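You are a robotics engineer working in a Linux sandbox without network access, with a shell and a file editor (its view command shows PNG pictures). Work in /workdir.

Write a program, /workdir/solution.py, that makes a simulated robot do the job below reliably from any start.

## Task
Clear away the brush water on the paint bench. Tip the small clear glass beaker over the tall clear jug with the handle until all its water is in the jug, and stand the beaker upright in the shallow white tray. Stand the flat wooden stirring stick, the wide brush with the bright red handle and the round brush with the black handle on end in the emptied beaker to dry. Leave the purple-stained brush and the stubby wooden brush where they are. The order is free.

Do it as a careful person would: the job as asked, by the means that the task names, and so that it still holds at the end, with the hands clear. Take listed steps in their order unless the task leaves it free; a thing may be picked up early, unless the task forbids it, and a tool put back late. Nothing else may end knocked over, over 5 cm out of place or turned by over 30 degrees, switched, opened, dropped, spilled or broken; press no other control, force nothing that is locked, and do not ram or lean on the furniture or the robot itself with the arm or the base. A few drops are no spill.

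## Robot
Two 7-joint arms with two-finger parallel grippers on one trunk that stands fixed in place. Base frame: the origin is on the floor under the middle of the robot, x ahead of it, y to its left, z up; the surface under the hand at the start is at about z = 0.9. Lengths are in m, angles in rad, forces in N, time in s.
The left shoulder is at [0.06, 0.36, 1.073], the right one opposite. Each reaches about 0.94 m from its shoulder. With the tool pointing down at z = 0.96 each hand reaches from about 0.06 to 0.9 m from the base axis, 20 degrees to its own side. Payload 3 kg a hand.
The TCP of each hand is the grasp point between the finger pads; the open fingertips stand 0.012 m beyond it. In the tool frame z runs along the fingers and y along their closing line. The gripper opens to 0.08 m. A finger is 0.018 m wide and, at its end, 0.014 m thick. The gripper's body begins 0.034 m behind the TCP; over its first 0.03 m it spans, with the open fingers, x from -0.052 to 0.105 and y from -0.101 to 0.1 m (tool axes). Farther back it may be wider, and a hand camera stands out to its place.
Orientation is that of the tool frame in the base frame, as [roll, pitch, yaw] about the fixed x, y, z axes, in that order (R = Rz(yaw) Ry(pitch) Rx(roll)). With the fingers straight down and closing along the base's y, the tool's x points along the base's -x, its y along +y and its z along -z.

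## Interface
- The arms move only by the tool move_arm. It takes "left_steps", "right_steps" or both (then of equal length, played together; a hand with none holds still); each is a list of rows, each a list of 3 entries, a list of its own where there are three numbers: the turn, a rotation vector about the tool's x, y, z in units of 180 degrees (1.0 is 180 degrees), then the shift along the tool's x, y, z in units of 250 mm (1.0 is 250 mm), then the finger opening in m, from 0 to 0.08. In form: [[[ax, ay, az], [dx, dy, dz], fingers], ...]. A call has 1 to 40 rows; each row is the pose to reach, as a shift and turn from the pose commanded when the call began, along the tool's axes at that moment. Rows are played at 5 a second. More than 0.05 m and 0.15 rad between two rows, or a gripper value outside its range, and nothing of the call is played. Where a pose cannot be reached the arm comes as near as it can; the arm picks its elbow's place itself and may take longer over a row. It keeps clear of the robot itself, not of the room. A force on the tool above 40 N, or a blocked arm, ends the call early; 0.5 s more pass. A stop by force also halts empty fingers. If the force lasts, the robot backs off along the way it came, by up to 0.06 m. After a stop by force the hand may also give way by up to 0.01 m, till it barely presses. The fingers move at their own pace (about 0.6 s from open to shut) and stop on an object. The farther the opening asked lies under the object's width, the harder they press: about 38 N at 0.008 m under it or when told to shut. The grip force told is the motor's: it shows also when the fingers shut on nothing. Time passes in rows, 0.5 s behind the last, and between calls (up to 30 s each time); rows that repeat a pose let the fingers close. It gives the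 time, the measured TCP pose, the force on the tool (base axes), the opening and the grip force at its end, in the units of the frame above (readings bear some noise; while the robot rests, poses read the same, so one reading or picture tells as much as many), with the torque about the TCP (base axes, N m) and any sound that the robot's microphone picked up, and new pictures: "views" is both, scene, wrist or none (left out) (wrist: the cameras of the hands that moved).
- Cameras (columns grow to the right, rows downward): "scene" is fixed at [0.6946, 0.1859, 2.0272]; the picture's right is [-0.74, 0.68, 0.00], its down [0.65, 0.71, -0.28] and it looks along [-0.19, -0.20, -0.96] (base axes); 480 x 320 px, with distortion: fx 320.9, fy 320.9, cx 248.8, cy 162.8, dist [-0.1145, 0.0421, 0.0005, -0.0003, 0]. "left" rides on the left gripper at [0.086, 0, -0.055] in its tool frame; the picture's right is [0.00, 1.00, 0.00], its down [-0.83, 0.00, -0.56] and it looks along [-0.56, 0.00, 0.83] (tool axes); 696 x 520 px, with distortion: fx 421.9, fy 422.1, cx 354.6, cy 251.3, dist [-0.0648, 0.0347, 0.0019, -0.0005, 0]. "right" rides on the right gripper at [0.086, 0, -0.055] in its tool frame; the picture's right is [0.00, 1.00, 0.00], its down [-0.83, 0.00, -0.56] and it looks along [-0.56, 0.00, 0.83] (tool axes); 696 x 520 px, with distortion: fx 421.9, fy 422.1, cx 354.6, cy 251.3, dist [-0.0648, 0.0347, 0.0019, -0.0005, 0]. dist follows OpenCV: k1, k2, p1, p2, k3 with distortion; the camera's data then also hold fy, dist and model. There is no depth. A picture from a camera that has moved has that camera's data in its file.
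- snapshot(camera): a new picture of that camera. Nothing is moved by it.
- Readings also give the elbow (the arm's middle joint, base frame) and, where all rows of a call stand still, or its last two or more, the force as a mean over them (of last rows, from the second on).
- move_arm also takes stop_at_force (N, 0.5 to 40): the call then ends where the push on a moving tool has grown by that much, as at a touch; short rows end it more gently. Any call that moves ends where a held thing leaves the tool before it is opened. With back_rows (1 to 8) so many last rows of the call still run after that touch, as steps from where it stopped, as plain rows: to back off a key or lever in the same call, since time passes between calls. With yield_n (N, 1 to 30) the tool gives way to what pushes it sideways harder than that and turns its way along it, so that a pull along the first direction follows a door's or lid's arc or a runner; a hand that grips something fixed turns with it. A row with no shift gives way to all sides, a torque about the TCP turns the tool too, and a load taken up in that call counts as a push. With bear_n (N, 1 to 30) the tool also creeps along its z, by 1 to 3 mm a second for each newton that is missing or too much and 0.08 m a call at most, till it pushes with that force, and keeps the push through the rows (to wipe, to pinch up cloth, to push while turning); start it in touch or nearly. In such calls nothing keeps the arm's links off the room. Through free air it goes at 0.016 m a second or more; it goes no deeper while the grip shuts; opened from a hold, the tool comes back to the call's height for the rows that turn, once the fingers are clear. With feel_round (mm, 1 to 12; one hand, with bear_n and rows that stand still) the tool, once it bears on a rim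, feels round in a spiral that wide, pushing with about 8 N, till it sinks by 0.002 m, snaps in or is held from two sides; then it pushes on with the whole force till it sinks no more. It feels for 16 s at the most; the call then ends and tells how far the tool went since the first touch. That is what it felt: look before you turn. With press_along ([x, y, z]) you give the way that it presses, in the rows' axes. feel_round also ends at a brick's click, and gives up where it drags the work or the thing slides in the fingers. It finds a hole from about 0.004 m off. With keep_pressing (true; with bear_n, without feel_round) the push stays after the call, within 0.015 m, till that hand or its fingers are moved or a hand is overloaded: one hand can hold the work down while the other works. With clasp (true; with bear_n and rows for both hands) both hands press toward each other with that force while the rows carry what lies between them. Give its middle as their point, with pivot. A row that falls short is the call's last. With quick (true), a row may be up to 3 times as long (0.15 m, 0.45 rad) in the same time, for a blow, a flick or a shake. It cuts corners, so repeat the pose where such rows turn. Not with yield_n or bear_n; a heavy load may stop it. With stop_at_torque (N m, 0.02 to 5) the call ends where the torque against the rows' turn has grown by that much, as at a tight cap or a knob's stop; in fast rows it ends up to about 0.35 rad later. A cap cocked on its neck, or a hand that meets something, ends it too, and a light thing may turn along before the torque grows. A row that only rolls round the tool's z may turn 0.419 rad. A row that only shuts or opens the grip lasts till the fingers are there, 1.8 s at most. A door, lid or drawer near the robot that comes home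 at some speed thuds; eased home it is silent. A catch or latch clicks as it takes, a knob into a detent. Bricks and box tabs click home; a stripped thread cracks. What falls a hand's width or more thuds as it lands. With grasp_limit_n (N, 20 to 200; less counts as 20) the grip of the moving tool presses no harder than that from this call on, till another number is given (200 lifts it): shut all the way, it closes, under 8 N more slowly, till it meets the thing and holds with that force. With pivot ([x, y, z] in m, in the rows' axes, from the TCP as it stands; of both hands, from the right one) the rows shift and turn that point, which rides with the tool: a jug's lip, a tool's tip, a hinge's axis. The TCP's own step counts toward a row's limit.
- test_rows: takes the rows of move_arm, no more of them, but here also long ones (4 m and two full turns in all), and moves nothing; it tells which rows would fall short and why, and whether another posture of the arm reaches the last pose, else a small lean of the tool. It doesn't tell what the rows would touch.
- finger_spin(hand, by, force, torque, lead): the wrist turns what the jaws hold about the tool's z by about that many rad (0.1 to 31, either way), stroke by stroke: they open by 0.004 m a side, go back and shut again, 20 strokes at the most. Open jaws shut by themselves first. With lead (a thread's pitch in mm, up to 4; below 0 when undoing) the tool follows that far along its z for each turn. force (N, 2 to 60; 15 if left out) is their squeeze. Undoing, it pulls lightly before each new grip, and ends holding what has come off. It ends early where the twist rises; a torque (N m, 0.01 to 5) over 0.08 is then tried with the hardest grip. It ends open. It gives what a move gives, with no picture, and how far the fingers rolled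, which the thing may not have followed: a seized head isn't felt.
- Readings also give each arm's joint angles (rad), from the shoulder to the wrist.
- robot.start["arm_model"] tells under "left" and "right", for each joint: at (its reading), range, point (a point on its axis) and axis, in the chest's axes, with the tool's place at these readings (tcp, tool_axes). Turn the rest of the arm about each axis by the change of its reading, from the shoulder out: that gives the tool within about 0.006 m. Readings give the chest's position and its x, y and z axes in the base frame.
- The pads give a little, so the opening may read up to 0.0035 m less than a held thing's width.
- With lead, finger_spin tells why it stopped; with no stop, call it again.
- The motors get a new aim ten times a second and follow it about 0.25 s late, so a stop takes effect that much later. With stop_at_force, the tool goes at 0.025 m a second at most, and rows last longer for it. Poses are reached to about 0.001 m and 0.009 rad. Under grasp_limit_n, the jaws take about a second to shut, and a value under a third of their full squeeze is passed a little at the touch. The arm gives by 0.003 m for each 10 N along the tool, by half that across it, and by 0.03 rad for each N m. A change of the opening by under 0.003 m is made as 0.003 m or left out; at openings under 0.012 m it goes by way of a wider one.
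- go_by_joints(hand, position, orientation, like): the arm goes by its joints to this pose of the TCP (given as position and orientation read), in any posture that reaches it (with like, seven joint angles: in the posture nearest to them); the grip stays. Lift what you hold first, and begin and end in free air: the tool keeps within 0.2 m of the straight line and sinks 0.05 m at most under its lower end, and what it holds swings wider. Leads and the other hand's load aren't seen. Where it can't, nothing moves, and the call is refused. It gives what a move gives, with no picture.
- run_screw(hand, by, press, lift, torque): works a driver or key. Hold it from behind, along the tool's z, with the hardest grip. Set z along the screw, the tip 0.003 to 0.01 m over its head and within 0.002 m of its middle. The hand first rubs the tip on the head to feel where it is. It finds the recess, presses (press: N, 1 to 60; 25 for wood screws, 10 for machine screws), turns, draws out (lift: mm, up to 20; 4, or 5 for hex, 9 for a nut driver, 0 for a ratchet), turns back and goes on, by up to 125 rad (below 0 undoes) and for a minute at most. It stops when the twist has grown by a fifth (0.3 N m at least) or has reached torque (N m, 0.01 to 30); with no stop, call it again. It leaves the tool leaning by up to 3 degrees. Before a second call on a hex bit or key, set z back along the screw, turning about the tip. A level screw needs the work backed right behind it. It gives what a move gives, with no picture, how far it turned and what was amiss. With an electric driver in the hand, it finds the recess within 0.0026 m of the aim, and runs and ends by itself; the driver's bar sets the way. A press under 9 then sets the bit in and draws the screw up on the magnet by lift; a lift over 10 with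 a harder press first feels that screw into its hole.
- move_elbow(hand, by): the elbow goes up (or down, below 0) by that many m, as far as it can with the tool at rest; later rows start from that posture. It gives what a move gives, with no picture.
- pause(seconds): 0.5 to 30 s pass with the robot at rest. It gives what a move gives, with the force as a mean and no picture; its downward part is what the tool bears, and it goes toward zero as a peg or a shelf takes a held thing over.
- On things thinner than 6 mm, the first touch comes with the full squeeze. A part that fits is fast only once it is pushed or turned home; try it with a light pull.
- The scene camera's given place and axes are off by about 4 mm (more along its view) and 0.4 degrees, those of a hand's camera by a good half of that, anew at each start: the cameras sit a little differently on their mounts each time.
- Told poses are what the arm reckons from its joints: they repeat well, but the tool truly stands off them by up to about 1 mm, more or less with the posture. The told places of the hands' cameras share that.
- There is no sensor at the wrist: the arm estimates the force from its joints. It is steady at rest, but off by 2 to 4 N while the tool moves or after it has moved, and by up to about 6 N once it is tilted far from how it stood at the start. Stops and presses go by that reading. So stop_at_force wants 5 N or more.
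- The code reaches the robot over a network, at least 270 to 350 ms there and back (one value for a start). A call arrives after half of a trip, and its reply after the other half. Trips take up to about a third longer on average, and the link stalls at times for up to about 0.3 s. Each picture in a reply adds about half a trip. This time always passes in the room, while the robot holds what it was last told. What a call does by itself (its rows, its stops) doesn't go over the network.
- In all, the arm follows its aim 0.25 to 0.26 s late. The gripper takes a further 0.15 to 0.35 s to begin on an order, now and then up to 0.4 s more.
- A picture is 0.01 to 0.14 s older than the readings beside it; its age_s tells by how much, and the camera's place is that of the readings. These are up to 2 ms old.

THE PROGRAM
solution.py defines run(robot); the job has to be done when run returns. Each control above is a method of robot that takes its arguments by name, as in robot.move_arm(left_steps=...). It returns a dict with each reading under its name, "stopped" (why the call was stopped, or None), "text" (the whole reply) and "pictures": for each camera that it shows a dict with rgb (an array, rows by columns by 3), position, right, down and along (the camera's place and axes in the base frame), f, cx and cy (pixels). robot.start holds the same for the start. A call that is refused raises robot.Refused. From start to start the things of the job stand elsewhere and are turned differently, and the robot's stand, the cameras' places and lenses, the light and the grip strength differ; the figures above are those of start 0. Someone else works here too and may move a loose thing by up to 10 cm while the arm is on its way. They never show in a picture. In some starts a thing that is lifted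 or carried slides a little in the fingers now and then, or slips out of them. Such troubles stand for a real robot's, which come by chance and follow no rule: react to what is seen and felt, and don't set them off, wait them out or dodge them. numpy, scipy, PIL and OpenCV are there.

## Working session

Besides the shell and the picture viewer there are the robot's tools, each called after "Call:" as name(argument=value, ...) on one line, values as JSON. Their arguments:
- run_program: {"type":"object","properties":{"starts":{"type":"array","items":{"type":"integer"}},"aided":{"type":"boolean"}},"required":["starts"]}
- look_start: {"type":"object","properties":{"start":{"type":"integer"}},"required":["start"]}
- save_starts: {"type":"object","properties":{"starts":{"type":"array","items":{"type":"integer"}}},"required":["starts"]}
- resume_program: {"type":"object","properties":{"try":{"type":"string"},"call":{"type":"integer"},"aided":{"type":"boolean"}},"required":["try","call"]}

Start 0 reads:
time: 0.0
left_position: [0.4732, 0.1064, 1.3115]
left_orientation: [3.141, 0.0, 3.14]
left_contact_force: [0.0, 0.0, 0.0]
left_torque: [0.0, 0.0, 0.0]
left_gripper_width: 0.08
left_finger_force: 0.1
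left_joint angles: [0.389, -0.187, 0.14, 1.656, 0.026, 1.67, 0.527]
left_elbow: [0.0761, 0.3411, 1.399]
right_position: [0.4666, -0.2728, 1.4089]
right_orientation: [3.141, 0.0, -3.142]
right_contact_force: [0.0, 0.0, 0.0]
right_torque: [0.0, 0.0, 0.0]
right_gripper_width: 0.08
right_finger_force: 0.0
right_joint angles: [0.105, -0.257, 0.08, 1.456, 0.023, 1.943, 0.192]
right_elbow: [0.0591, -0.3531, 1.4001]
chest position: [-0.0, -0.0001, 1.073]
chest axes: [[1.0, 0.0, 0.0], [0.0, 1.0, 0.0], [0.0, 0.0, 1.0]]
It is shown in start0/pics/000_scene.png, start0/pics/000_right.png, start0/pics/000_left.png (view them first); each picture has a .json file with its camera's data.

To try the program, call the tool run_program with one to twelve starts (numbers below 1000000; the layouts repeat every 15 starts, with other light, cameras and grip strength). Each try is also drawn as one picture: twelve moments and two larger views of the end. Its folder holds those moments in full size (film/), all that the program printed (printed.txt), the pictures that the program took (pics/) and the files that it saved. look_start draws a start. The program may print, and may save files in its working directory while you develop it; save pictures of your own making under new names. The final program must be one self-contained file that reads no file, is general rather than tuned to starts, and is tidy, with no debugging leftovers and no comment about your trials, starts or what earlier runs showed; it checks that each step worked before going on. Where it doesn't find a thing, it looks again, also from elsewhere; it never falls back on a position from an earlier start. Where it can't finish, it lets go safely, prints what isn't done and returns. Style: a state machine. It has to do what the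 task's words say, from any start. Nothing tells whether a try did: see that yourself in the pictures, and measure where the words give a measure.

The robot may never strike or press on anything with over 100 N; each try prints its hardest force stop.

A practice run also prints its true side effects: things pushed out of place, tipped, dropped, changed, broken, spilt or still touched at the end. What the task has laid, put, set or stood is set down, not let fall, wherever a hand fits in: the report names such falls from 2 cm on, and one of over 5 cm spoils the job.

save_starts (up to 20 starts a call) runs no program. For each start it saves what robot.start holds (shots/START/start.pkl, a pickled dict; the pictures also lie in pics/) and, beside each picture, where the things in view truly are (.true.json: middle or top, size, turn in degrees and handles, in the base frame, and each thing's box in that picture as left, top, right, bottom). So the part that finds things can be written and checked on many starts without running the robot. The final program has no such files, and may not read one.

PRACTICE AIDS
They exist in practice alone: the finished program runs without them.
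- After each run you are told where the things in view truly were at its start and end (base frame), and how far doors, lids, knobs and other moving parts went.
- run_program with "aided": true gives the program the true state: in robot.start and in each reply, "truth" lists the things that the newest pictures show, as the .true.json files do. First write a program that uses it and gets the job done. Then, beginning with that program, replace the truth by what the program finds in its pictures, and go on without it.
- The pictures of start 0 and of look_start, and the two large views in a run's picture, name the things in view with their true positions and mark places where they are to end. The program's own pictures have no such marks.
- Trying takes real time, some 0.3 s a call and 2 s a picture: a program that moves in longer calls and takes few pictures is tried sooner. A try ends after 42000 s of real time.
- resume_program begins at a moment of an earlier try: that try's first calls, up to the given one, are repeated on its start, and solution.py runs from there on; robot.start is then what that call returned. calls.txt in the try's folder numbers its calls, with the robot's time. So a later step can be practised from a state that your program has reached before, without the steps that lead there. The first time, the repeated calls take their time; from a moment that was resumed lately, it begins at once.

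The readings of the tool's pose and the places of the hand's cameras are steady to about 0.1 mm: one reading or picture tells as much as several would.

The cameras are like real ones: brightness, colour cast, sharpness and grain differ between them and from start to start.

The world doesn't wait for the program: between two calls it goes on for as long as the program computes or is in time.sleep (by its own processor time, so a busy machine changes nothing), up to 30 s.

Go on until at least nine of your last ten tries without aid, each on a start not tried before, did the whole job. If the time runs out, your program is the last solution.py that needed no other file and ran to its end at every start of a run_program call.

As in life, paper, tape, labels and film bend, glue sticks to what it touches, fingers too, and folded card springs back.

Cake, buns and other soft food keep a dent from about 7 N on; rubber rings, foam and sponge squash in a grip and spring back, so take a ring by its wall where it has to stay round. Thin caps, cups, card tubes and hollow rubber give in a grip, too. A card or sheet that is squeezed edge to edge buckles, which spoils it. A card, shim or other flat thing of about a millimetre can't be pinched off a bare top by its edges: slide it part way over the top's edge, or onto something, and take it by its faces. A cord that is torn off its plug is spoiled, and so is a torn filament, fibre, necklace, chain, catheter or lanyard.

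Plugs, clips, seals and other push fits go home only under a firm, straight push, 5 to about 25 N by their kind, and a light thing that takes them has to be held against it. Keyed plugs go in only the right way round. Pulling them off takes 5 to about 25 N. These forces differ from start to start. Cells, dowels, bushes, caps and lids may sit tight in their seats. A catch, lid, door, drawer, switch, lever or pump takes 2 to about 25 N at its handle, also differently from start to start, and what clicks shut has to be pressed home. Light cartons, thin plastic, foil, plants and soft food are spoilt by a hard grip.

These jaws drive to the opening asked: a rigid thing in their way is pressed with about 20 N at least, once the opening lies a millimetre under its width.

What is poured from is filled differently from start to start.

```bash
cd /workdir; ls -laR . | head -50; cat start0/pics/*.json; nproc; free -g; python3 -c "import sys; print(sys.version)"; pip list 2>/dev/null
```

```text
.:
total 16
drwxr-xr-x  4 agent agent 4096 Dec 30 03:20 .
drwxr-xr-x 22 root  root  4096 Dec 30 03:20 ..
drwxr-xr-x  2 agent agent 4096 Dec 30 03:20 pics
drwxr-xr-x  3 agent agent 4096 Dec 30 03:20 start0

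./pics:
total 8
drwxr-xr-x 2 agent agent 4096 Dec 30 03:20 .
drwxr-xr-x 4 agent agent 4096 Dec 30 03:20 ..

./start0:
total 12
drwxr-xr-x 3 agent agent 4096 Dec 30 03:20 .
drwxr-xr-x 4 agent agent 4096 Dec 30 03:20 ..
drwxr-xr-x 2 agent agent 4096 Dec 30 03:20 pics

./start0/pics:
total 1160
drwxr-xr-x 2 agent agent   4096 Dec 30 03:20 .
drwxr-xr-x 3 agent agent   4096 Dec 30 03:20 ..
-rw-r--r-- 1 agent agent    274 Jan  1  1970 000_left.json
-rw-r--r-- 1 agent agent 464064 Jan  1  1970 000_left.png
-rw-r--r-- 1 agent agent    275 Jan  1  1970 000_right.json
-rw-r--r-- 1 agent agent 410083 Jan  1  1970 000_right.png
-rw-r--r-- 1 agent agent    276 Jan  1  1970 000_scene.json
-rw-r--r-- 1 agent agent 284724 Jan  1  1970 000_scene.png
{"position": [0.3882, 0.1071, 1.366], "right": [-0.0002, 1.0, 0.0013], "down": [0.8266, -0.0006, 0.5627], "along": [0.5627, 0.0012, -0.8266], "f": 421.9, "cx": 354.6, "cy": 251.3, "fy": 422.1, "dist": [-0.0648, 0.0347, 0.0019, -0.0005, 0], "model": "radial", "age_s": 0.085}{"position": [0.3803, -0.2721, 1.4627], "right": [-0.0012, 1.0, 0.0015], "down": [0.8268, 0.0001, 0.5625], "along": [0.5625, 0.0019, -0.8268], "f": 421.9, "cx": 354.6, "cy": 251.3, "fy": 422.1, "dist": [-0.0648, 0.0347, 0.0019, -0.0005, 0], "model": "radial", "age_s": 0.102}{"position": [0.6946, 0.1859, 2.0272], "right": [-0.7353, 0.6778, 0.0], "down": [0.651, 0.7062, -0.2784], "along": [-0.1887, -0.2047, -0.9605], "f": 320.9, "cx": 248.8, "cy": 162.8, "fy": 320.9, "dist": [-0.1145, 0.0421, 0.0005, -0.0003, 0], "model": "radial", "age_s": 0.113}2
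               total        used        free      shared  buff/cache   available
Mem:               3           0           3           0           0           3
Swap:              0           0           0
3.13.15 (main, Aug  5 2026, 12:25:43) [GCC 15.3.0]
```

View /workdir/start0/pics/000_scene.png

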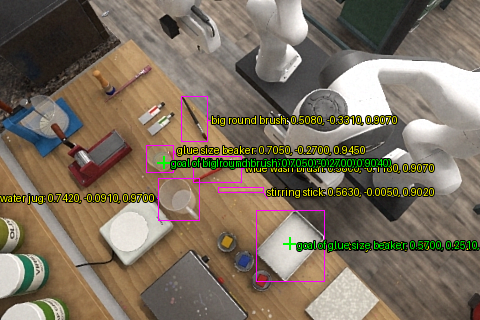

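View /workdir/start0/pics/000_left.png

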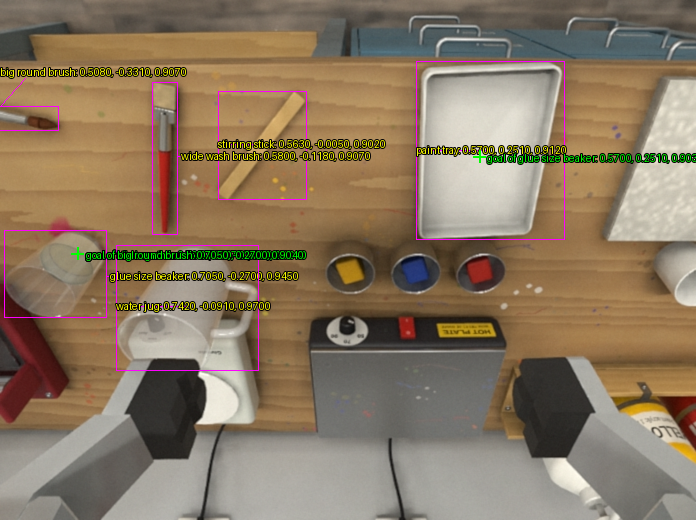

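View /workdir/start0/pics/000_right.png

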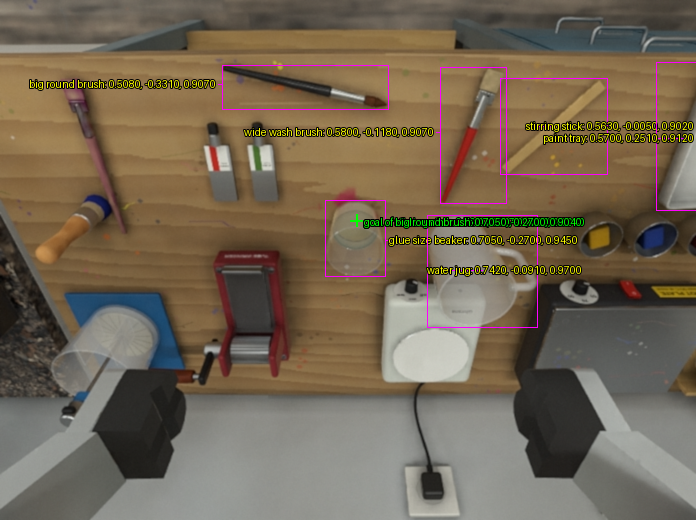

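Call:
save_starts(starts=[0,1,2,3,4,5,6,7,8,9,10,11,12,13,14])

```text
shots/0: start.pkl, pics/000_scene.true.json, pics/000_right.true.json, pics/000_left.true.json
shots/1: start.pkl, pics/000_scene.true.json, pics/000_right.true.json, pics/000_left.true.json
shots/2: start.pkl, pics/000_scene.true.json, pics/000_right.true.json, pics/000_left.true.json
shots/3: start.pkl, pics/000_scene.true.json, pics/000_right.true.json, pics/000_left.true.json
shots/4: start.pkl, pics/000_scene.true.json, pics/000_right.true.json, pics/000_left.true.json
shots/5: start.pkl, pics/000_scene.true.json, pics/000_right.true.json, pics/000_left.true.json
shots/6: start.pkl, pics/000_scene.true.json, pics/000_right.true.json, pics/000_left.true.json
shots/7: start.pkl, pics/000_scene.true.json, pics/000_right.true.json, pics/000_left.true.json
shots/8: start.pkl, pics/000_scene.true.json, pics/000_right.true.json, pics/000_left.true.json
shots/9: start.pkl, pics/000_scene.true.json, pics/000_right.true.json, pics/000_left.true.json
shots/10: start.pkl, pics/000_scene.true.json, pics/000_right.true.json, pics/000_left.true.json
shots/11: start.pkl, pics/000_scene.true.json, pics/000_right.true.json, pics/000_left.true.json
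shots/12: start.pkl, pics/000_scene.true.json, pics/000_right.true.json, pics/000_left.true.json
shots/13: start.pkl, pics/000_scene.true.json, pics/000_right.true.json, pics/000_left.true.json
shots/14: start.pkl, pics/000_scene.true.json, pics/000_right.true.json, pics/000_left.true.json
```

```bash
cd /workdir; ls shots/0 shots/0/pics; cat shots/0/pics/000_scene.true.json; echo; cat shots/0/pics/000_right.true.json; echo; python3 -c "
import pickle, numpy as np
d=pickle.load(open('shots/0/start.pkl','rb'))
for k,v in d.items():
    if k=='pictures':
        for c,p in v.items(): print(c,{a:(b.shape if hasattr(b,'shape') else b) for a,b in p.items()})
    else: print(k,v)
"; python3 -c "
import numpy, scipy, cv2, PIL; print(numpy.__version__, scipy.__version__, cv2.__version__, PIL.__version__)
import importlib
for m in ['matplotlib','sklearn','torch','skimage','numba','mujoco']:
    try: importlib.import_module(m); print(m,'yes')
    except Exception as e: print(m,'no')
"; which gcc g++ cc
```

```text
shots/0:
pics
start.pkl

shots/0/pics:
000_left.json
000_left.png
000_left.true.json
000_right.json
000_right.png
000_right.true.json
000_scene.json
000_scene.png
000_scene.true.json
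{"time_s": 0.0, "things": [{"name": "glue size beaker", "centre": [0.705, -0.27, 0.945], "size": [0.08, 0.078, 0.09], "yaw": 8.0, "tilt": 0, "foot_top_z": [0.9, 0.99], "box": [146, 145, 173, 172]}, {"name": "water jug", "centre": [0.742, -0.091, 0.97], "size": [0.145, 0.101, 0.14], "yaw": 90.0, "tilt": 0, "foot_top_z": [0.9, 1.04], "handles": [[0.741, -0.026, 0.98]], "box": [158, 178, 199, 220]}, {"name": "white paint tray", "top": [0.57, 0.251, 0.903], "size": [0.18, 0.12], "yaw": -177.0}, {"name": "stirring stick", "centre": [0.563, -0.005, 0.902], "size": [0.16, 0.016, 0.005], "yaw": 139.0, "tilt": 0, "foot_top_z": [0.9, 0.905], "box": [218, 187, 263, 192]}, {"name": "size beaker", "top": [0.705, -0.27, 0.904], "size": [0.045, 0.045], "yaw": 8.0}, {"name": "wide wash brush", "centre": [0.58, -0.118, 0.907], "size": [0.19, 0.019, 0.015], "yaw": 166.0, "tilt": 0, "foot_top_z": [0.9, 0.915], "box": [193, 156, 241, 182]}, {"name": "big round brush", "centre": [0.508, -0.331, 0.907], "size": [0.21, 0.014, 0.015], "yaw": 77.0, "tilt": 0, "foot_top_z": [0.9, 0.915], "box": [181, 96, 207, 141]}, {"name": "paint tray", "centre": [0.57, 0.251, 0.912], "size": [0.2, 0.14, 0.025], "yaw": -177.0, "tilt": 0, "foot_top_z": [0.9, 0.925], "box": [256, 210, 324, 281]}]}
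{"time_s": 0.0, "things": [{"name": "glue size beaker", "centre": [0.705, -0.27, 0.945], "size": [0.08, 0.078, 0.09], "yaw": 8.0, "tilt": 0, "foot_top_z": [0.9, 0.99], "box": [325, 200, 385, 276]}, {"name": "water jug", "centre": [0.742, -0.091, 0.97], "size": [0.145, 0.101, 0.14], "yaw": 90.0, "tilt": 0, "foot_top_z": [0.9, 1.04], "handles": [[0.741, -0.026, 0.98]], "box": [427, 215, 537, 327]}, {"name": "white paint tray", "top": [0.57, 0.251, 0.903], "size": [0.18, 0.12], "yaw": -177.0}, {"name": "stirring stick", "centre": [0.563, -0.005, 0.902], "size": [0.16, 0.016, 0.005], "yaw": 139.0, "tilt": 0, "foot_top_z": [0.9, 0.905], "box": [500, 78, 607, 174]}, {"name": "size beaker", "top": [0.705, -0.27, 0.904], "size": [0.045, 0.045], "yaw": 8.0}, {"name": "wide wash brush", "centre": [0.58, -0.118, 0.907], "size": [0.19, 0.019, 0.015], "yaw": 166.0, "tilt": 0, "foot_top_z": [0.9, 0.915], "box": [440, 67, 506, 203]}, {"name": "big round brush", "centre": [0.508, -0.331, 0.907], "size": [0.21, 0.014, 0.015], "yaw": 77.0, "tilt": 0, "foot_top_z": [0.9, 0.915], "box": [222, 65, 388, 109]}, {"name": "paint tray", "centre": [0.57, 0.251, 0.912], "size": [0.2, 0.14, 0.025], "yaw": -177.0, "tilt": 0, "foot_top_z": [0.9, 0.925], "box": [656, 62, 717, 210]}]}
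stopped None
text time: 0.0
left_position: [0.4732, 0.1064, 1.3115]
left_orientation: [3.141, 0.0, 3.14]
left_contact_force: [0.0, 0.0, 0.0]
left_torque: [0.0, 0.0, 0.0]
left_gripper_width: 0.08
left_finger_force: 0.1
left_joint angles: [0.389, -0.187, 0.14, 1.656, 0.026, 1.67, 0.527]
left_elbow: [0.0761, 0.3411, 1.399]
right_position: [0.4666, -0.2728, 1.4089]
right_orientation: [3.141, 0.0, -3.142]
right_contact_force: [0.0, 0.0, 0.0]
right_torque: [0.0, 0.0, 0.0]
right_gripper_width: 0.08
right_finger_force: 0.0
right_joint angles: [0.105, -0.257, 0.08, 1.456, 0.023, 1.943, 0.192]
right_elbow: [0.0591, -0.3531, 1.4001]
chest position: [-0.0, -0.0001, 1.073]
chest axes: [[1.0, 0.0, 0.0], [0.0, 1.0, 0.0], [0.0, 0.0, 1.0]]
time 0.0
left_position [0.4732, 0.1064, 1.3115]
left_orientation [3.141, 0.0, 3.14]
left_contact_force [0.0, 0.0, 0.0]
left_torque [0.0, 0.0, 0.0]
left_gripper_width 0.08
left_finger_force 0.1
left_joint angles [0.389, -0.187, 0.14, 1.656, 0.026, 1.67, 0.527]
left_elbow [0.0761, 0.3411, 1.399]
right_position [0.4666, -0.2728, 1.4089]
right_orientation [3.141, 0.0, -3.142]
right_contact_force [0.0, 0.0, 0.0]
right_torque [0.0, 0.0, 0.0]
right_gripper_width 0.08
right_finger_force 0.0
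right_joint angles [0.105, -0.257, 0.08, 1.456, 0.023, 1.943, 0.192]
right_elbow [0.0591, -0.3531, 1.4001]
chest position [-0.0, -0.0001, 1.073]
chest axes [[1.0, 0.0, 0.0], [0.0, 1.0, 0.0], [0.0, 0.0, 1.0]]
scene {'position': (3,), 'right': (3,), 'down': (3,), 'along': (3,), 'f': 320.9, 'cx': 248.8, 'cy': 162.8, 'fy': 320.9, 'dist': (5,), 'model': 'radial', 'age_s': 0.113, 'rgb': (320, 480, 3)}
right {'position': (3,), 'right': (3,), 'down': (3,), 'along': (3,), 'f': 421.9, 'cx': 354.6, 'cy': 251.3, 'fy': 422.1, 'dist': (5,), 'model': 'radial', 'age_s': 0.102, 'rgb': (520, 696, 3)}
left {'position': (3,), 'right': (3,), 'down': (3,), 'along': (3,), 'f': 421.9, 'cx': 354.6, 'cy': 251.3, 'fy': 422.1, 'dist': (5,), 'model': 'radial', 'age_s': 0.085, 'rgb': (520, 696, 3)}
arm_model {'left': {'at': [0.38921, -0.1871, 0.13963, 1.65702, 0.02618, 1.66993, 0.52761], 'range': [[-2.86234, 2.86234], [-1.72788, 1.72788], [-2.86234, 2.86234], [0.10472, 3.03687], [-2.86234, 2.86234], [-0.57596, 3.12414], [-3.64774, 2.07694]], 'point': [[0.06, 0.36, 0.0], [0.06, 0.36, 0.0], [0.0056, 0.3823, 0.3105], [0.0755, 0.3412, 0.3257], [0.3973, 0.1507, 0.4458], [0.3973, 0.1507, 0.4458], [0.4732, 0.1062, 0.3387]], 'axis': [[0.0, 0.0, -1.0], [0.3795, 0.9252, 0.0], [0.1722, -0.0706, -0.9825], [0.5023, 0.8643, 0.0259], [-0.8591, 0.5022, -0.099], [0.5047, 0.8633, -0.0002], [0.0001, 0.0001, 1.0]], 'slides': [False, False, False, False, False, False, False], 'tcp': [0.4732, 0.1062, 0.2387], 'tool_axes': [[-1.0, 0.0014, 0.0001], [0.0014, 1.0, -0.0001], [-0.0001, -0.0001, -1.0]]}, 'right': {'at': [0.10402, -0.25691, 0.08116, 1.45508, 0.02251, 1.94255, 0.19129], 'range': [[-2.86234, 2.86234], [-1.72788, 1.72788], [-2.86234, 2.86234], [0.10472, 3.03687], [-2.86234, 2.86234], [-0.57596, 3.12414], [-3.64774,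 2.07694]], 'point': [[0.06, -0.36, 0.0], [0.06, -0.36, 0.0], [-0.0198, -0.3683, 0.3056], [0.0586, -0.3534, 0.3265], [0.3801, -0.2895, 0.5428], [0.3801, -0.2895, 0.5428], [0.4665, -0.2728, 0.4358]], 'axis': [[0.0, 0.0, 1.0], [-0.1039, 0.9946, 0.0], [-0.2526, -0.0264, 0.9672], [-0.1815, 0.9832, -0.0206], [0.9149, 0.1765, 0.3632], [-0.1895, 0.9819, 0.0004], [-0.0001, 0.0004, -1.0]], 'slides': [False, False, False, False, False, False, False], 'tcp': [0.4665, -0.2728, 0.3358], 'tool_axes': [[-1.0, 0.0006, 0.0001], [0.0006, 1.0, 0.0004], [-0.0001, 0.0004, -1.0]]}}
2.3.5 1.16.1 4.12.0 12.3.0
matplotlib no
sklearn no
torch no
skimage no
numba no
mujoco yeswhich: no gcc in (/usr/local/sbin:/usr/local/bin:/usr/sbin:/usr/bin:/sbin:/bin)
which: no g++ in (/usr/local/sbin:/usr/local/bin:/usr/sbin:/usr/bin:/sbin:/bin)
which: no cc in (/usr/local/sbin:/usr/local/bin:/usr/sbin:/usr/bin:/sbin:/bin)
```

```bash
cd /workdir; python3 -c "
import json,pickle
for s in range(15):
    d=pickle.load(open(f'shots/{s}/start.pkl','rb'))
    print('---',s,'L',d['left_position'],d['left_orientation'],'R',d['right_position'],d['right_orientation'],'scene',d['pictures']['scene']['position'], d['chest position'])
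    T={}
    for c in ['scene','left','right']:
        for t in json.load(open(f'shots/{s}/pics/000_{c}.true.json'))['things']:
            T.setdefault(t['name'],[t,''])[1]+=c[0]
    for n,(t,c) in T.items():
        if 'centre' in t: print('  ',n.ljust(18),c.ljust(3),t['centre'],t['size'],t['yaw'],t.get('handles',''))
"
mkdir -p work; python3 -c "
import cv2,numpy as np
ims=[cv2.imread(f'shots/{s}/pics/000_scene.png') for s in range(15)]
ims=[cv2.resize(i,(480,320)) for i in ims]
cv2.imwrite('work/scenes.png',np.vstack([np.hstack(ims[i*3:i*3+3]) for i in range(5)]))
"
```

```text
--- 0 L [0.4732, 0.1064, 1.3115] [3.141, 0.0, 3.14] R [0.4666, -0.2728, 1.4089] [3.141, 0.0, -3.142] scene [0.6946 0.1859 2.0272] [-0.0, -0.0001, 1.073]
   glue size beaker   slr [0.705, -0.27, 0.945] [0.08, 0.078, 0.09] 8.0 
   water jug          slr [0.742, -0.091, 0.97] [0.145, 0.101, 0.14] 90.0 [[0.741, -0.026, 0.98]]
   stirring stick     slr [0.563, -0.005, 0.902] [0.16, 0.016, 0.005] 139.0 
   wide wash brush    slr [0.58, -0.118, 0.907] [0.19, 0.019, 0.015] 166.0 
   big round brush    slr [0.508, -0.331, 0.907] [0.21, 0.014, 0.015] 77.0 
   paint tray         slr [0.57, 0.251, 0.912] [0.2, 0.14, 0.025] -177.0 
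--- 1 L [0.4028, 0.0784, 1.3707] [3.141, 0.0, 3.141] R [0.447, -0.2865, 1.3876] [3.141, 0.002, 3.14] scene [ 0.7121 -0.0242  2.081 ] [-0.0001, 0.0001, 1.0732]
   glue size beaker   slr [0.914, -0.305, 0.945] [0.08, 0.078, 0.09] -39.0 
   water jug          slr [0.769, -0.053, 0.97] [0.145, 0.101, 0.14] 42.0 [[0.817, -0.009, 0.98]]
   stirring stick     slr [0.545, 0.095, 0.902] [0.16, 0.016, 0.005] 103.0 
   wide wash brush    slr [0.575, -0.104, 0.907] [0.19, 0.019, 0.015] 157.0 
   big round brush    slr [0.584, -0.238, 0.907] [0.21, 0.014, 0.015] 24.0 
--- 2 L [0.3966, 0.1072, 1.3901] [3.142, 0.0, 3.142] R [0.44, -0.2031, 1.4144] [3.141, 0.0, 3.141] scene [ 8.9180e-01 -2.0000e-04  1.9976e+00] [0.0, -0.0, 1.0731]
   glue size beaker   slr [0.779, -0.213, 0.945] [0.08, 0.078, 0.09] 100.0 
   water jug          slr [0.719, 0.052, 0.97] [0.145, 0.101, 0.14] 59.0 [[0.752, 0.108, 0.98]]
   stirring stick     slr [0.519, 0.062, 0.902] [0.16, 0.016, 0.005] -18.0 
   wide wash brush    slr [0.532, -0.05, 0.907] [0.19, 0.019, 0.015] 151.0 
   big round brush    slr [0.533, -0.239, 0.907] [0.21, 0.014, 0.015] -176.0 
--- 3 L [0.4779, 0.0819, 1.3624] [-3.14, 0.0, 3.141] R [0.3875, -0.3369, 1.3637] [-3.141, 0.0, -3.142] scene [ 0.7084 -0.0314  2.0342] [-0.0, 0.0001, 1.0731]
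   glue size beaker   slr [0.875, -0.3, 0.945] [0.08, 0.078, 0.09] 61.0 
   water jug          slr [0.717, -0.13, 0.97] [0.145, 0.101, 0.14] 48.0 [[0.759, -0.081, 0.98]]
   stirring stick     slr [0.519, -0.028, 0.902] [0.16, 0.016, 0.005] -173.0 
   wide wash brush    slr [0.521, -0.179, 0.907] [0.19, 0.019, 0.015] -82.0 
   big round brush    slr [0.537, -0.36, 0.907] [0.21, 0.014, 0.015] -180.0 
--- 4 L [0.4821, 0.0537, 1.3238] [3.142, 0.0, -3.141] R [0.4297, -0.3826, 1.3239] [3.142, 0.0, 3.141] scene [0.709  0.1804 1.9721] [0.0, 0.0001, 1.073]
   glue size beaker   slr [0.551, -0.211, 0.945] [0.08, 0.078, 0.09] 82.0 
   water jug          slr [0.736, -0.185, 0.97] [0.145, 0.101, 0.14] 0.0 [[0.801, -0.184, 0.98]]
   stirring stick     slr [0.57, -0.03, 0.902] [0.16, 0.016, 0.005] 6.0 
   wide wash brush    slr [0.581, -0.152, 0.907] [0.19, 0.019, 0.015] 9.0 
   big round brush    slr [0.552, -0.422, 0.907] [0.21, 0.014, 0.015] -113.0 
--- 5 L [0.4714, 0.1149, 1.3676] [3.142, 0.002, 3.14] R [0.4747, -0.3147, 1.4059] [-3.141, -0.004, 3.14] scene [0.784  0.0507 1.9554] [0.0, -0.0, 1.0731]
   glue size beaker   slr [0.68, -0.235, 0.945] [0.08, 0.078, 0.09] -97.0 
   water jug          slr [0.749, 0.02, 0.97] [0.145, 0.101, 0.14] 96.0 [[0.743, 0.084, 0.98]]
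   stirring stick     slr [0.521, 0.026, 0.902] [0.16, 0.016, 0.005] 178.0 
   wide wash brush    slr [0.518, -0.232, 0.907] [0.19, 0.019, 0.015] -40.0 
   big round brush    slr [0.537, -0.31, 0.907] [0.21, 0.014, 0.015] 180.0 
--- 6 L [0.4106, 0.0229, 1.3453] [-3.141, 0.0, -3.142] R [0.47, -0.4292, 1.3664] [-3.141, 0.0, 3.14] scene [0.7833 0.1267 2.0537] [0.0001, -0.0, 1.073]
   glue size beaker   slr [0.813, -0.302, 0.945] [0.08, 0.078, 0.09] -170.0 
   water jug          slr [0.685, -0.116, 0.97] [0.145, 0.101, 0.14] -102.0 [[0.672, -0.179, 0.98]]
   stirring stick     slr [0.562, -0.045, 0.902] [0.16, 0.016, 0.005] -122.0 
   wide wash brush    slr [0.579, -0.289, 0.907] [0.19, 0.019, 0.015] 32.0 
   big round brush    slr [0.611, -0.574, 0.907] [0.21, 0.014, 0.015] 180.0 
--- 7 L [0.3325, 0.0464, 1.4128] [-3.141, 0.0, 3.139] R [0.4143, -0.2529, 1.3729] [3.14, -0.002, 3.14] scene [ 0.6075 -0.075   2.1442] [-0.0001, -0.0001, 1.0728]
   glue size beaker   slr [0.757, -0.26, 0.945] [0.08, 0.078, 0.09] 163.0 
   water jug          slr [0.725, -0.09, 0.97] [0.145, 0.101, 0.14] -2.0 [[0.79, -0.092, 0.98]]
   stirring stick     slr [0.534, -0.014, 0.902] [0.16, 0.016, 0.005] -49.0 
   wide wash brush    slr [0.568, -0.21, 0.907] [0.19, 0.019, 0.015] -76.0 
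   big round brush    slr [0.503, -0.442, 0.907] [0.21, 0.014, 0.015] -64.0 
--- 8 L [0.4098, 0.022, 1.3512] [3.142, 0.0, 3.142] R [0.4293, -0.3874, 1.3916] [3.141, 0.0, 3.14] scene [ 0.7582 -0.0364  2.0025] [0.0, -0.0001, 1.0731]
   glue size beaker   slr [0.714, -0.325, 0.945] [0.08, 0.078, 0.09] -9.0 
   water jug          slr [0.743, -0.109, 0.97] [0.145, 0.101, 0.14] 93.0 [[0.739, -0.044, 0.98]]
   stirring stick     slr [0.52, -0.086, 0.902] [0.16, 0.016, 0.005] 24.0 
   wide wash brush    slr [0.53, -0.14, 0.907] [0.19, 0.019, 0.015] 180.0 
   big round brush    slr [0.537, -0.2, 0.907] [0.21, 0.014, 0.015] 180.0 
--- 9 L [0.4701, 0.119, 1.3599] [-3.141, 0.0, -3.142] R [0.5372, -0.4057, 1.3394] [-3.141, 0.0, 3.141] scene [0.567  0.1263 2.0456] [0.0001, 0.0001, 1.0729]
   glue size beaker   slr [0.575, -0.214, 0.945] [0.08, 0.078, 0.09] -70.0 
   water jug          slr [0.727, -0.13, 0.97] [0.145, 0.101, 0.14] 72.0 [[0.747, -0.069, 0.98]]
   stirring stick     slr [0.522, 0.073, 0.902] [0.16, 0.016, 0.005] -174.0 
   wide wash brush    slr [0.529, -0.002, 0.907] [0.19, 0.019, 0.015] 156.0 
   big round brush    slr [0.537, -0.31, 0.907] [0.21, 0.014, 0.015] -180.0 
   nearly spent red tube slr [0.612, -0.41, 0.908] [0.034, 0.116, 0.016] -90.0 
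   nearly spent green tube slr [0.612, -0.35, 0.908] [0.034, 0.116, 0.016] -90.0 
--- 10 L [0.4653, 0.1353, 1.3157] [-3.141, 0.0, 3.138] R [0.5246, -0.3984, 1.3364] [3.141, 0.0, -3.141] scene [0.5783 0.21   2.035 ] [-0.0001, -0.0001, 1.073]
   glue size beaker   slr [0.786, -0.233, 0.945] [0.08, 0.078, 0.09] 104.0 
   water jug          slr [0.721, -0.035, 0.97] [0.145, 0.101, 0.14] -101.0 [[0.709, -0.099, 0.98]]
   stirring stick     slr [0.496, -0.017, 0.902] [0.16, 0.016, 0.005] 101.0 
   wide wash brush    slr [0.562, -0.097, 0.907] [0.19, 0.019, 0.015] 86.0 
   big round brush    slr [0.5, -0.36, 0.907] [0.21, 0.014, 0.015] 70.0 
   clogged stencil brush slr [0.68, -0.56, 0.97] [0.04, 0.04, 0.14] 180.0 
   nearly spent red tube slr [0.612, -0.36, 0.908] [0.034, 0.116, 0.016] -90.0 
--- 11 L [0.4027, 0.0798, 1.3786] [-3.141, -0.002, -3.14] R [0.4604, -0.2562, 1.354] [-3.141, 0.0, -3.141] scene [0.5167 0.043  2.0288] [0.0002, -0.0, 1.0731]
   glue size beaker   slr [0.856, -0.273, 0.945] [0.08, 0.078, 0.09] 109.0 
   water jug          slr [0.71, -0.036, 0.97] [0.145, 0.101, 0.14] 64.0 [[0.738, 0.023, 0.98]]
   stirring stick     slr [0.519, 0.036, 0.902] [0.16, 0.016, 0.005] 175.0 
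   wide wash brush    slr [0.525, -0.153, 0.907] [0.19, 0.019, 0.015] 155.0 
   big round brush    slr [0.536, -0.264, 0.907] [0.21, 0.014, 0.015] 1.0 
--- 12 L [0.4758, 0.095, 1.3592] [3.142, 0.0, -3.142] R [0.4743, -0.3202, 1.4179] [-3.142, 0.0, -3.14] scene [0.6482 0.0901 2.001 ] [0.0002, -0.0001, 1.073]
   glue size beaker   slr [0.518, -0.284, 0.945] [0.08, 0.078, 0.09] -99.0 
   water jug          slr [0.628, -0.052, 0.97] [0.145, 0.101, 0.14] 4.0 [[0.693, -0.048, 0.98]]
   stirring stick     slr [0.52, 0.039, 0.902] [0.16, 0.016, 0.005] 178.0 
   wide wash brush    slr [0.499, -0.106, 0.907] [0.19, 0.019, 0.015] -107.0 
   big round brush    slr [0.537, -0.36, 0.907] [0.21, 0.014, 0.015] 180.0 
--- 13 L [0.3326, 0.0452, 1.41] [-3.142, 0.0, 3.14] R [0.5132, -0.2916, 1.3574] [3.141, 0.0, 3.14] scene [0.3494 0.0857 2.07  ] [-0.0001, 0.0, 1.0729]
   glue size beaker   slr [0.631, -0.265, 0.945] [0.08, 0.078, 0.09] 54.0 
   water jug          slr [0.66, 0.02, 0.97] [0.145, 0.101, 0.14] 90.0 [[0.66, 0.085, 0.98]]
   stirring stick     slr [0.522, 0.097, 0.902] [0.16, 0.016, 0.005] 36.0 
   wide wash brush    slr [0.524, -0.135, 0.907] [0.19, 0.019, 0.015] -30.0 
   big round brush    slr [0.49, -0.302, 0.907] [0.21, 0.014, 0.015] 104.0 
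--- 14 L [0.4498, 0.1816, 1.3244] [3.141, 0.0, 3.141] R [0.4433, -0.1961, 1.3785] [-3.141, 0.0, -3.14] scene [ 0.7636 -0.052   2.0699] [-0.0001, -0.0002, 1.073]
   glue size beaker   slr [0.667, -0.128, 0.945] [0.08, 0.078, 0.09] -66.0 
   water jug          slr [0.684, 0.046, 0.97] [0.145, 0.101, 0.14] 175.0 [[0.619, 0.051, 0.98]]
   stirring stick     slr [0.529, 0.094, 0.902] [0.16, 0.016, 0.005] -56.0 
   wide wash brush    slr [0.526, -0.043, 0.907] [0.19, 0.019, 0.015] -163.0 
   big round brush    slr [0.572, -0.476, 0.907] [0.21, 0.014, 0.015] 177.0 
   paint tray         slr [0.569, 0.287, 0.912] [0.2, 0.14, 0.025] -81.0 
```

View /workdir/work/scenes.png

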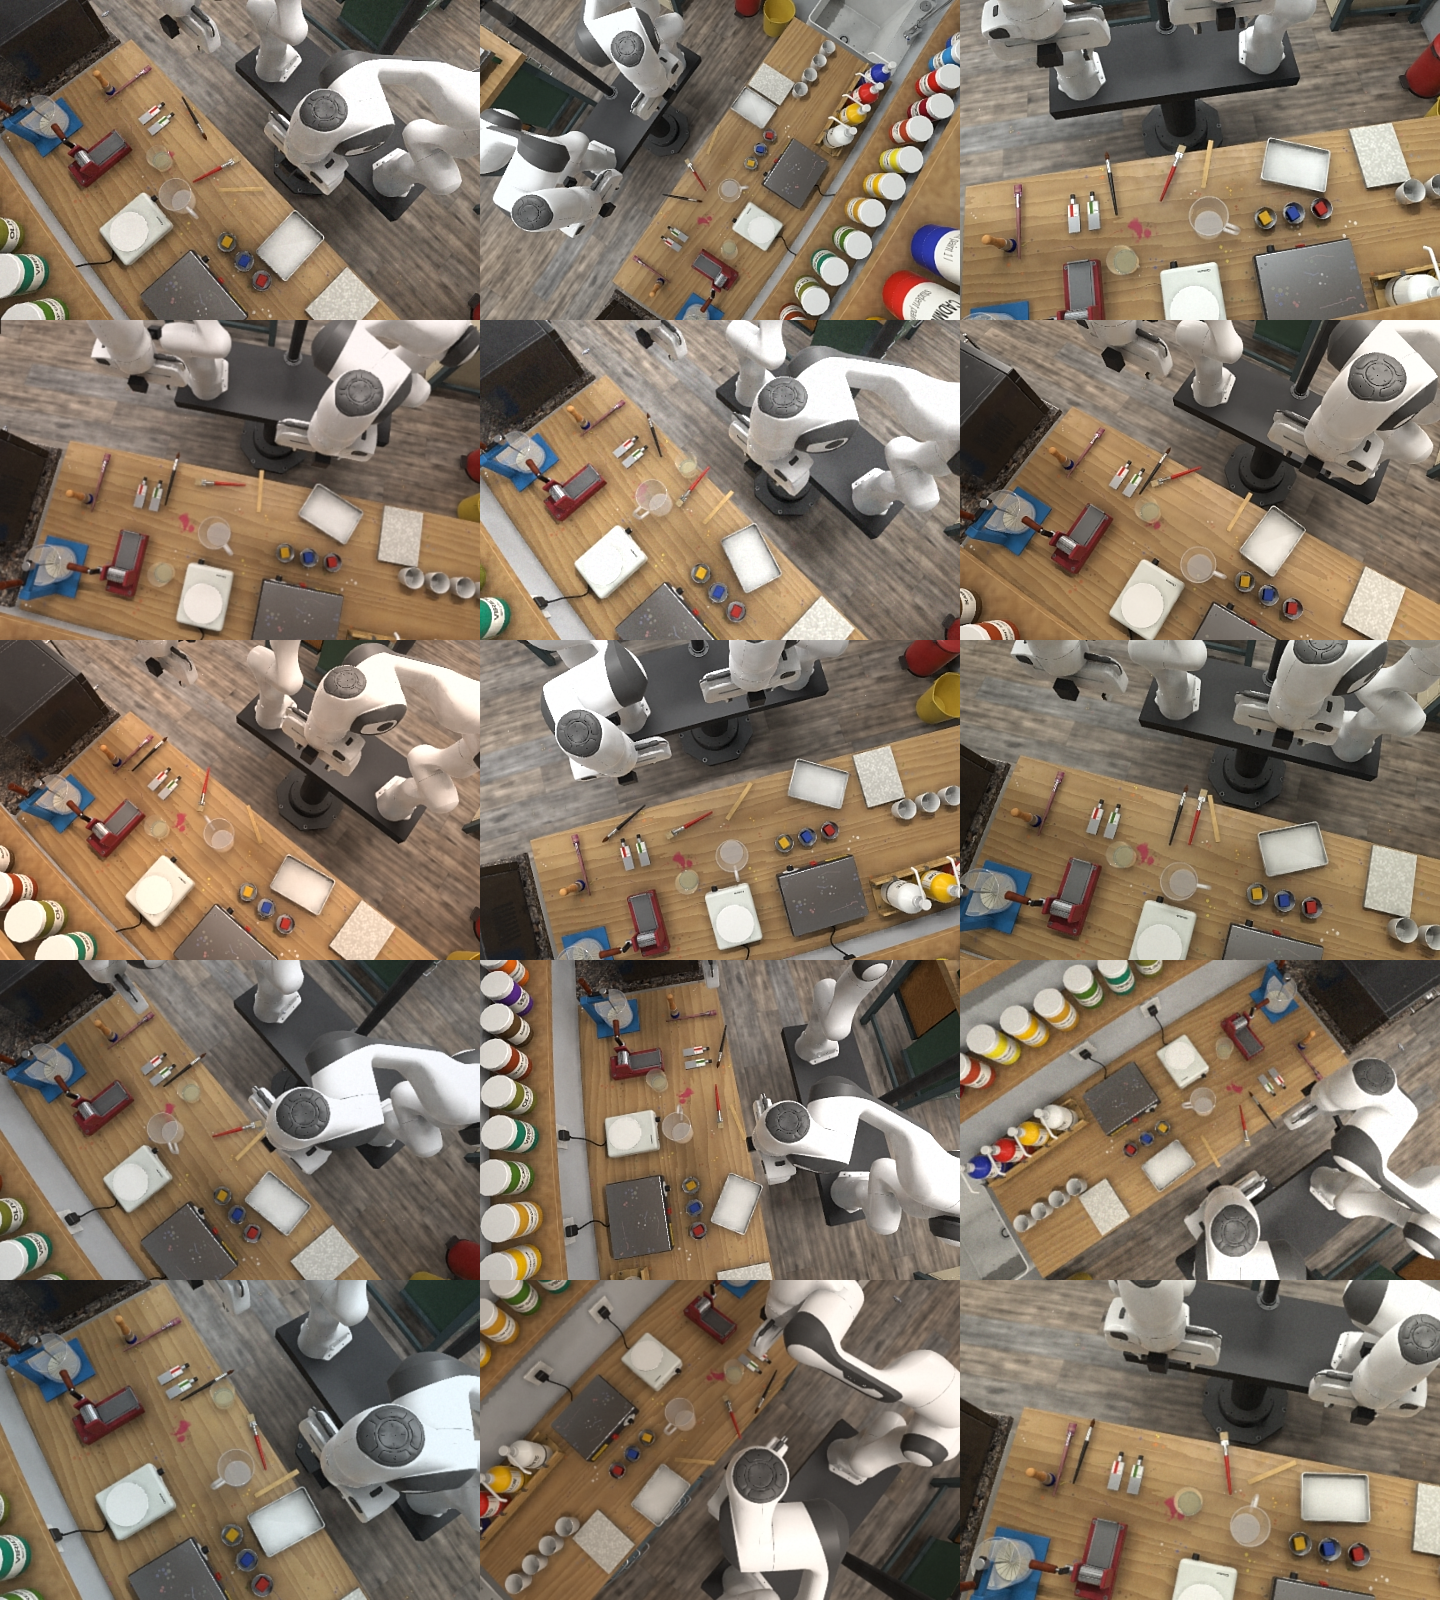

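```bash
cd /workdir; python3 -c "
import cv2,numpy as np
for k,r in enumerate([range(0,6),range(6,12),range(12,15)]):
    ims=[]
    for s in r:
        a=cv2.imread(f'shots/{s}/pics/000_right.png');b=cv2.imread(f'shots/{s}/pics/000_left.png')
        print(s,a.shape,b.shape)
        a=cv2.resize(a,(696,520))[:400];b=cv2.resize(b,(696,520))[:400]
        i=np.hstack([a,b]); cv2.putText(i,str(s),(5,20),0,0.7,(0,255,255),2); ims.append(i)
    cv2.imwrite(f'work/wr{k}.png',np.vstack(ims[:3]))
    if len(ims)>3: cv2.imwrite(f'work/wr{k}b.png',np.vstack(ims[3:]))
"
python3 -c "
import json
for s in range(15):
    T={}
    for c in ['scene','left','right']:
        for t in json.load(open(f'/workdir/shots/{s}/pics/000_{c}.true.json'))['things']:
            T.setdefault(t['name'],[t,''])[1]+=c[0]
    for n,(t,c) in T.items():
        if 'top' in t and 'tray' in n: print(s,'  ',n.ljust(18),c.ljust(3),t['top'],t['size'],t['yaw'])
"
```

```text
0 (520, 696, 3) (520, 696, 3)
1 (520, 696, 3) (520, 696, 3)
2 (520, 696, 3) (520, 696, 3)
3 (520, 696, 3) (520, 696, 3)
4 (520, 696, 3) (520, 696, 3)
5 (520, 696, 3) (520, 696, 3)
6 (520, 696, 3) (520, 696, 3)
7 (520, 696, 3) (520, 696, 3)
8 (520, 696, 3) (520, 696, 3)
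9 (520, 696, 3) (520, 696, 3)
10 (520, 696, 3) (520, 696, 3)
11 (520, 696, 3) (520, 696, 3)
12 (520, 696, 3) (520, 696, 3)
13 (520, 696, 3) (520, 696, 3)
14 (520, 696, 3) (520, 696, 3)
0    white paint tray   slr [0.57, 0.251, 0.903] [0.18, 0.12] -177.0
1    white paint tray   slr [0.625, 0.348, 0.903] [0.18, 0.12] 0.0
2    white paint tray   slr [0.572, 0.331, 0.903] [0.18, 0.12] -112.0
3    white paint tray   slr [0.55, 0.24, 0.903] [0.18, 0.12] 68.0
4    white paint tray   slr [0.612, 0.178, 0.903] [0.18, 0.12] -108.0
5    white paint tray   slr [0.556, 0.17, 0.903] [0.18, 0.12] 171.0
6    white paint tray   slr [0.623, 0.234, 0.903] [0.18, 0.12] -80.0
7    white paint tray   slr [0.549, 0.28, 0.903] [0.18, 0.12] -120.0
8    white paint tray   slr [0.557, 0.18, 0.903] [0.18, 0.12] 115.0
9    white paint tray   slr [0.583, 0.297, 0.903] [0.18, 0.12] -79.0
10    white paint tray   slr [0.559, 0.298, 0.903] [0.18, 0.12] 58.0
11    white paint tray   slr [0.57, 0.222, 0.903] [0.18, 0.12] -87.0
12    white paint tray   slr [0.56, 0.152, 0.903] [0.18, 0.12] -4.0
13    white paint tray   slr [0.531, 0.279, 0.903] [0.18, 0.12] -86.0
14    white paint tray   slr [0.569, 0.287, 0.903] [0.18, 0.12] -81.0
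```

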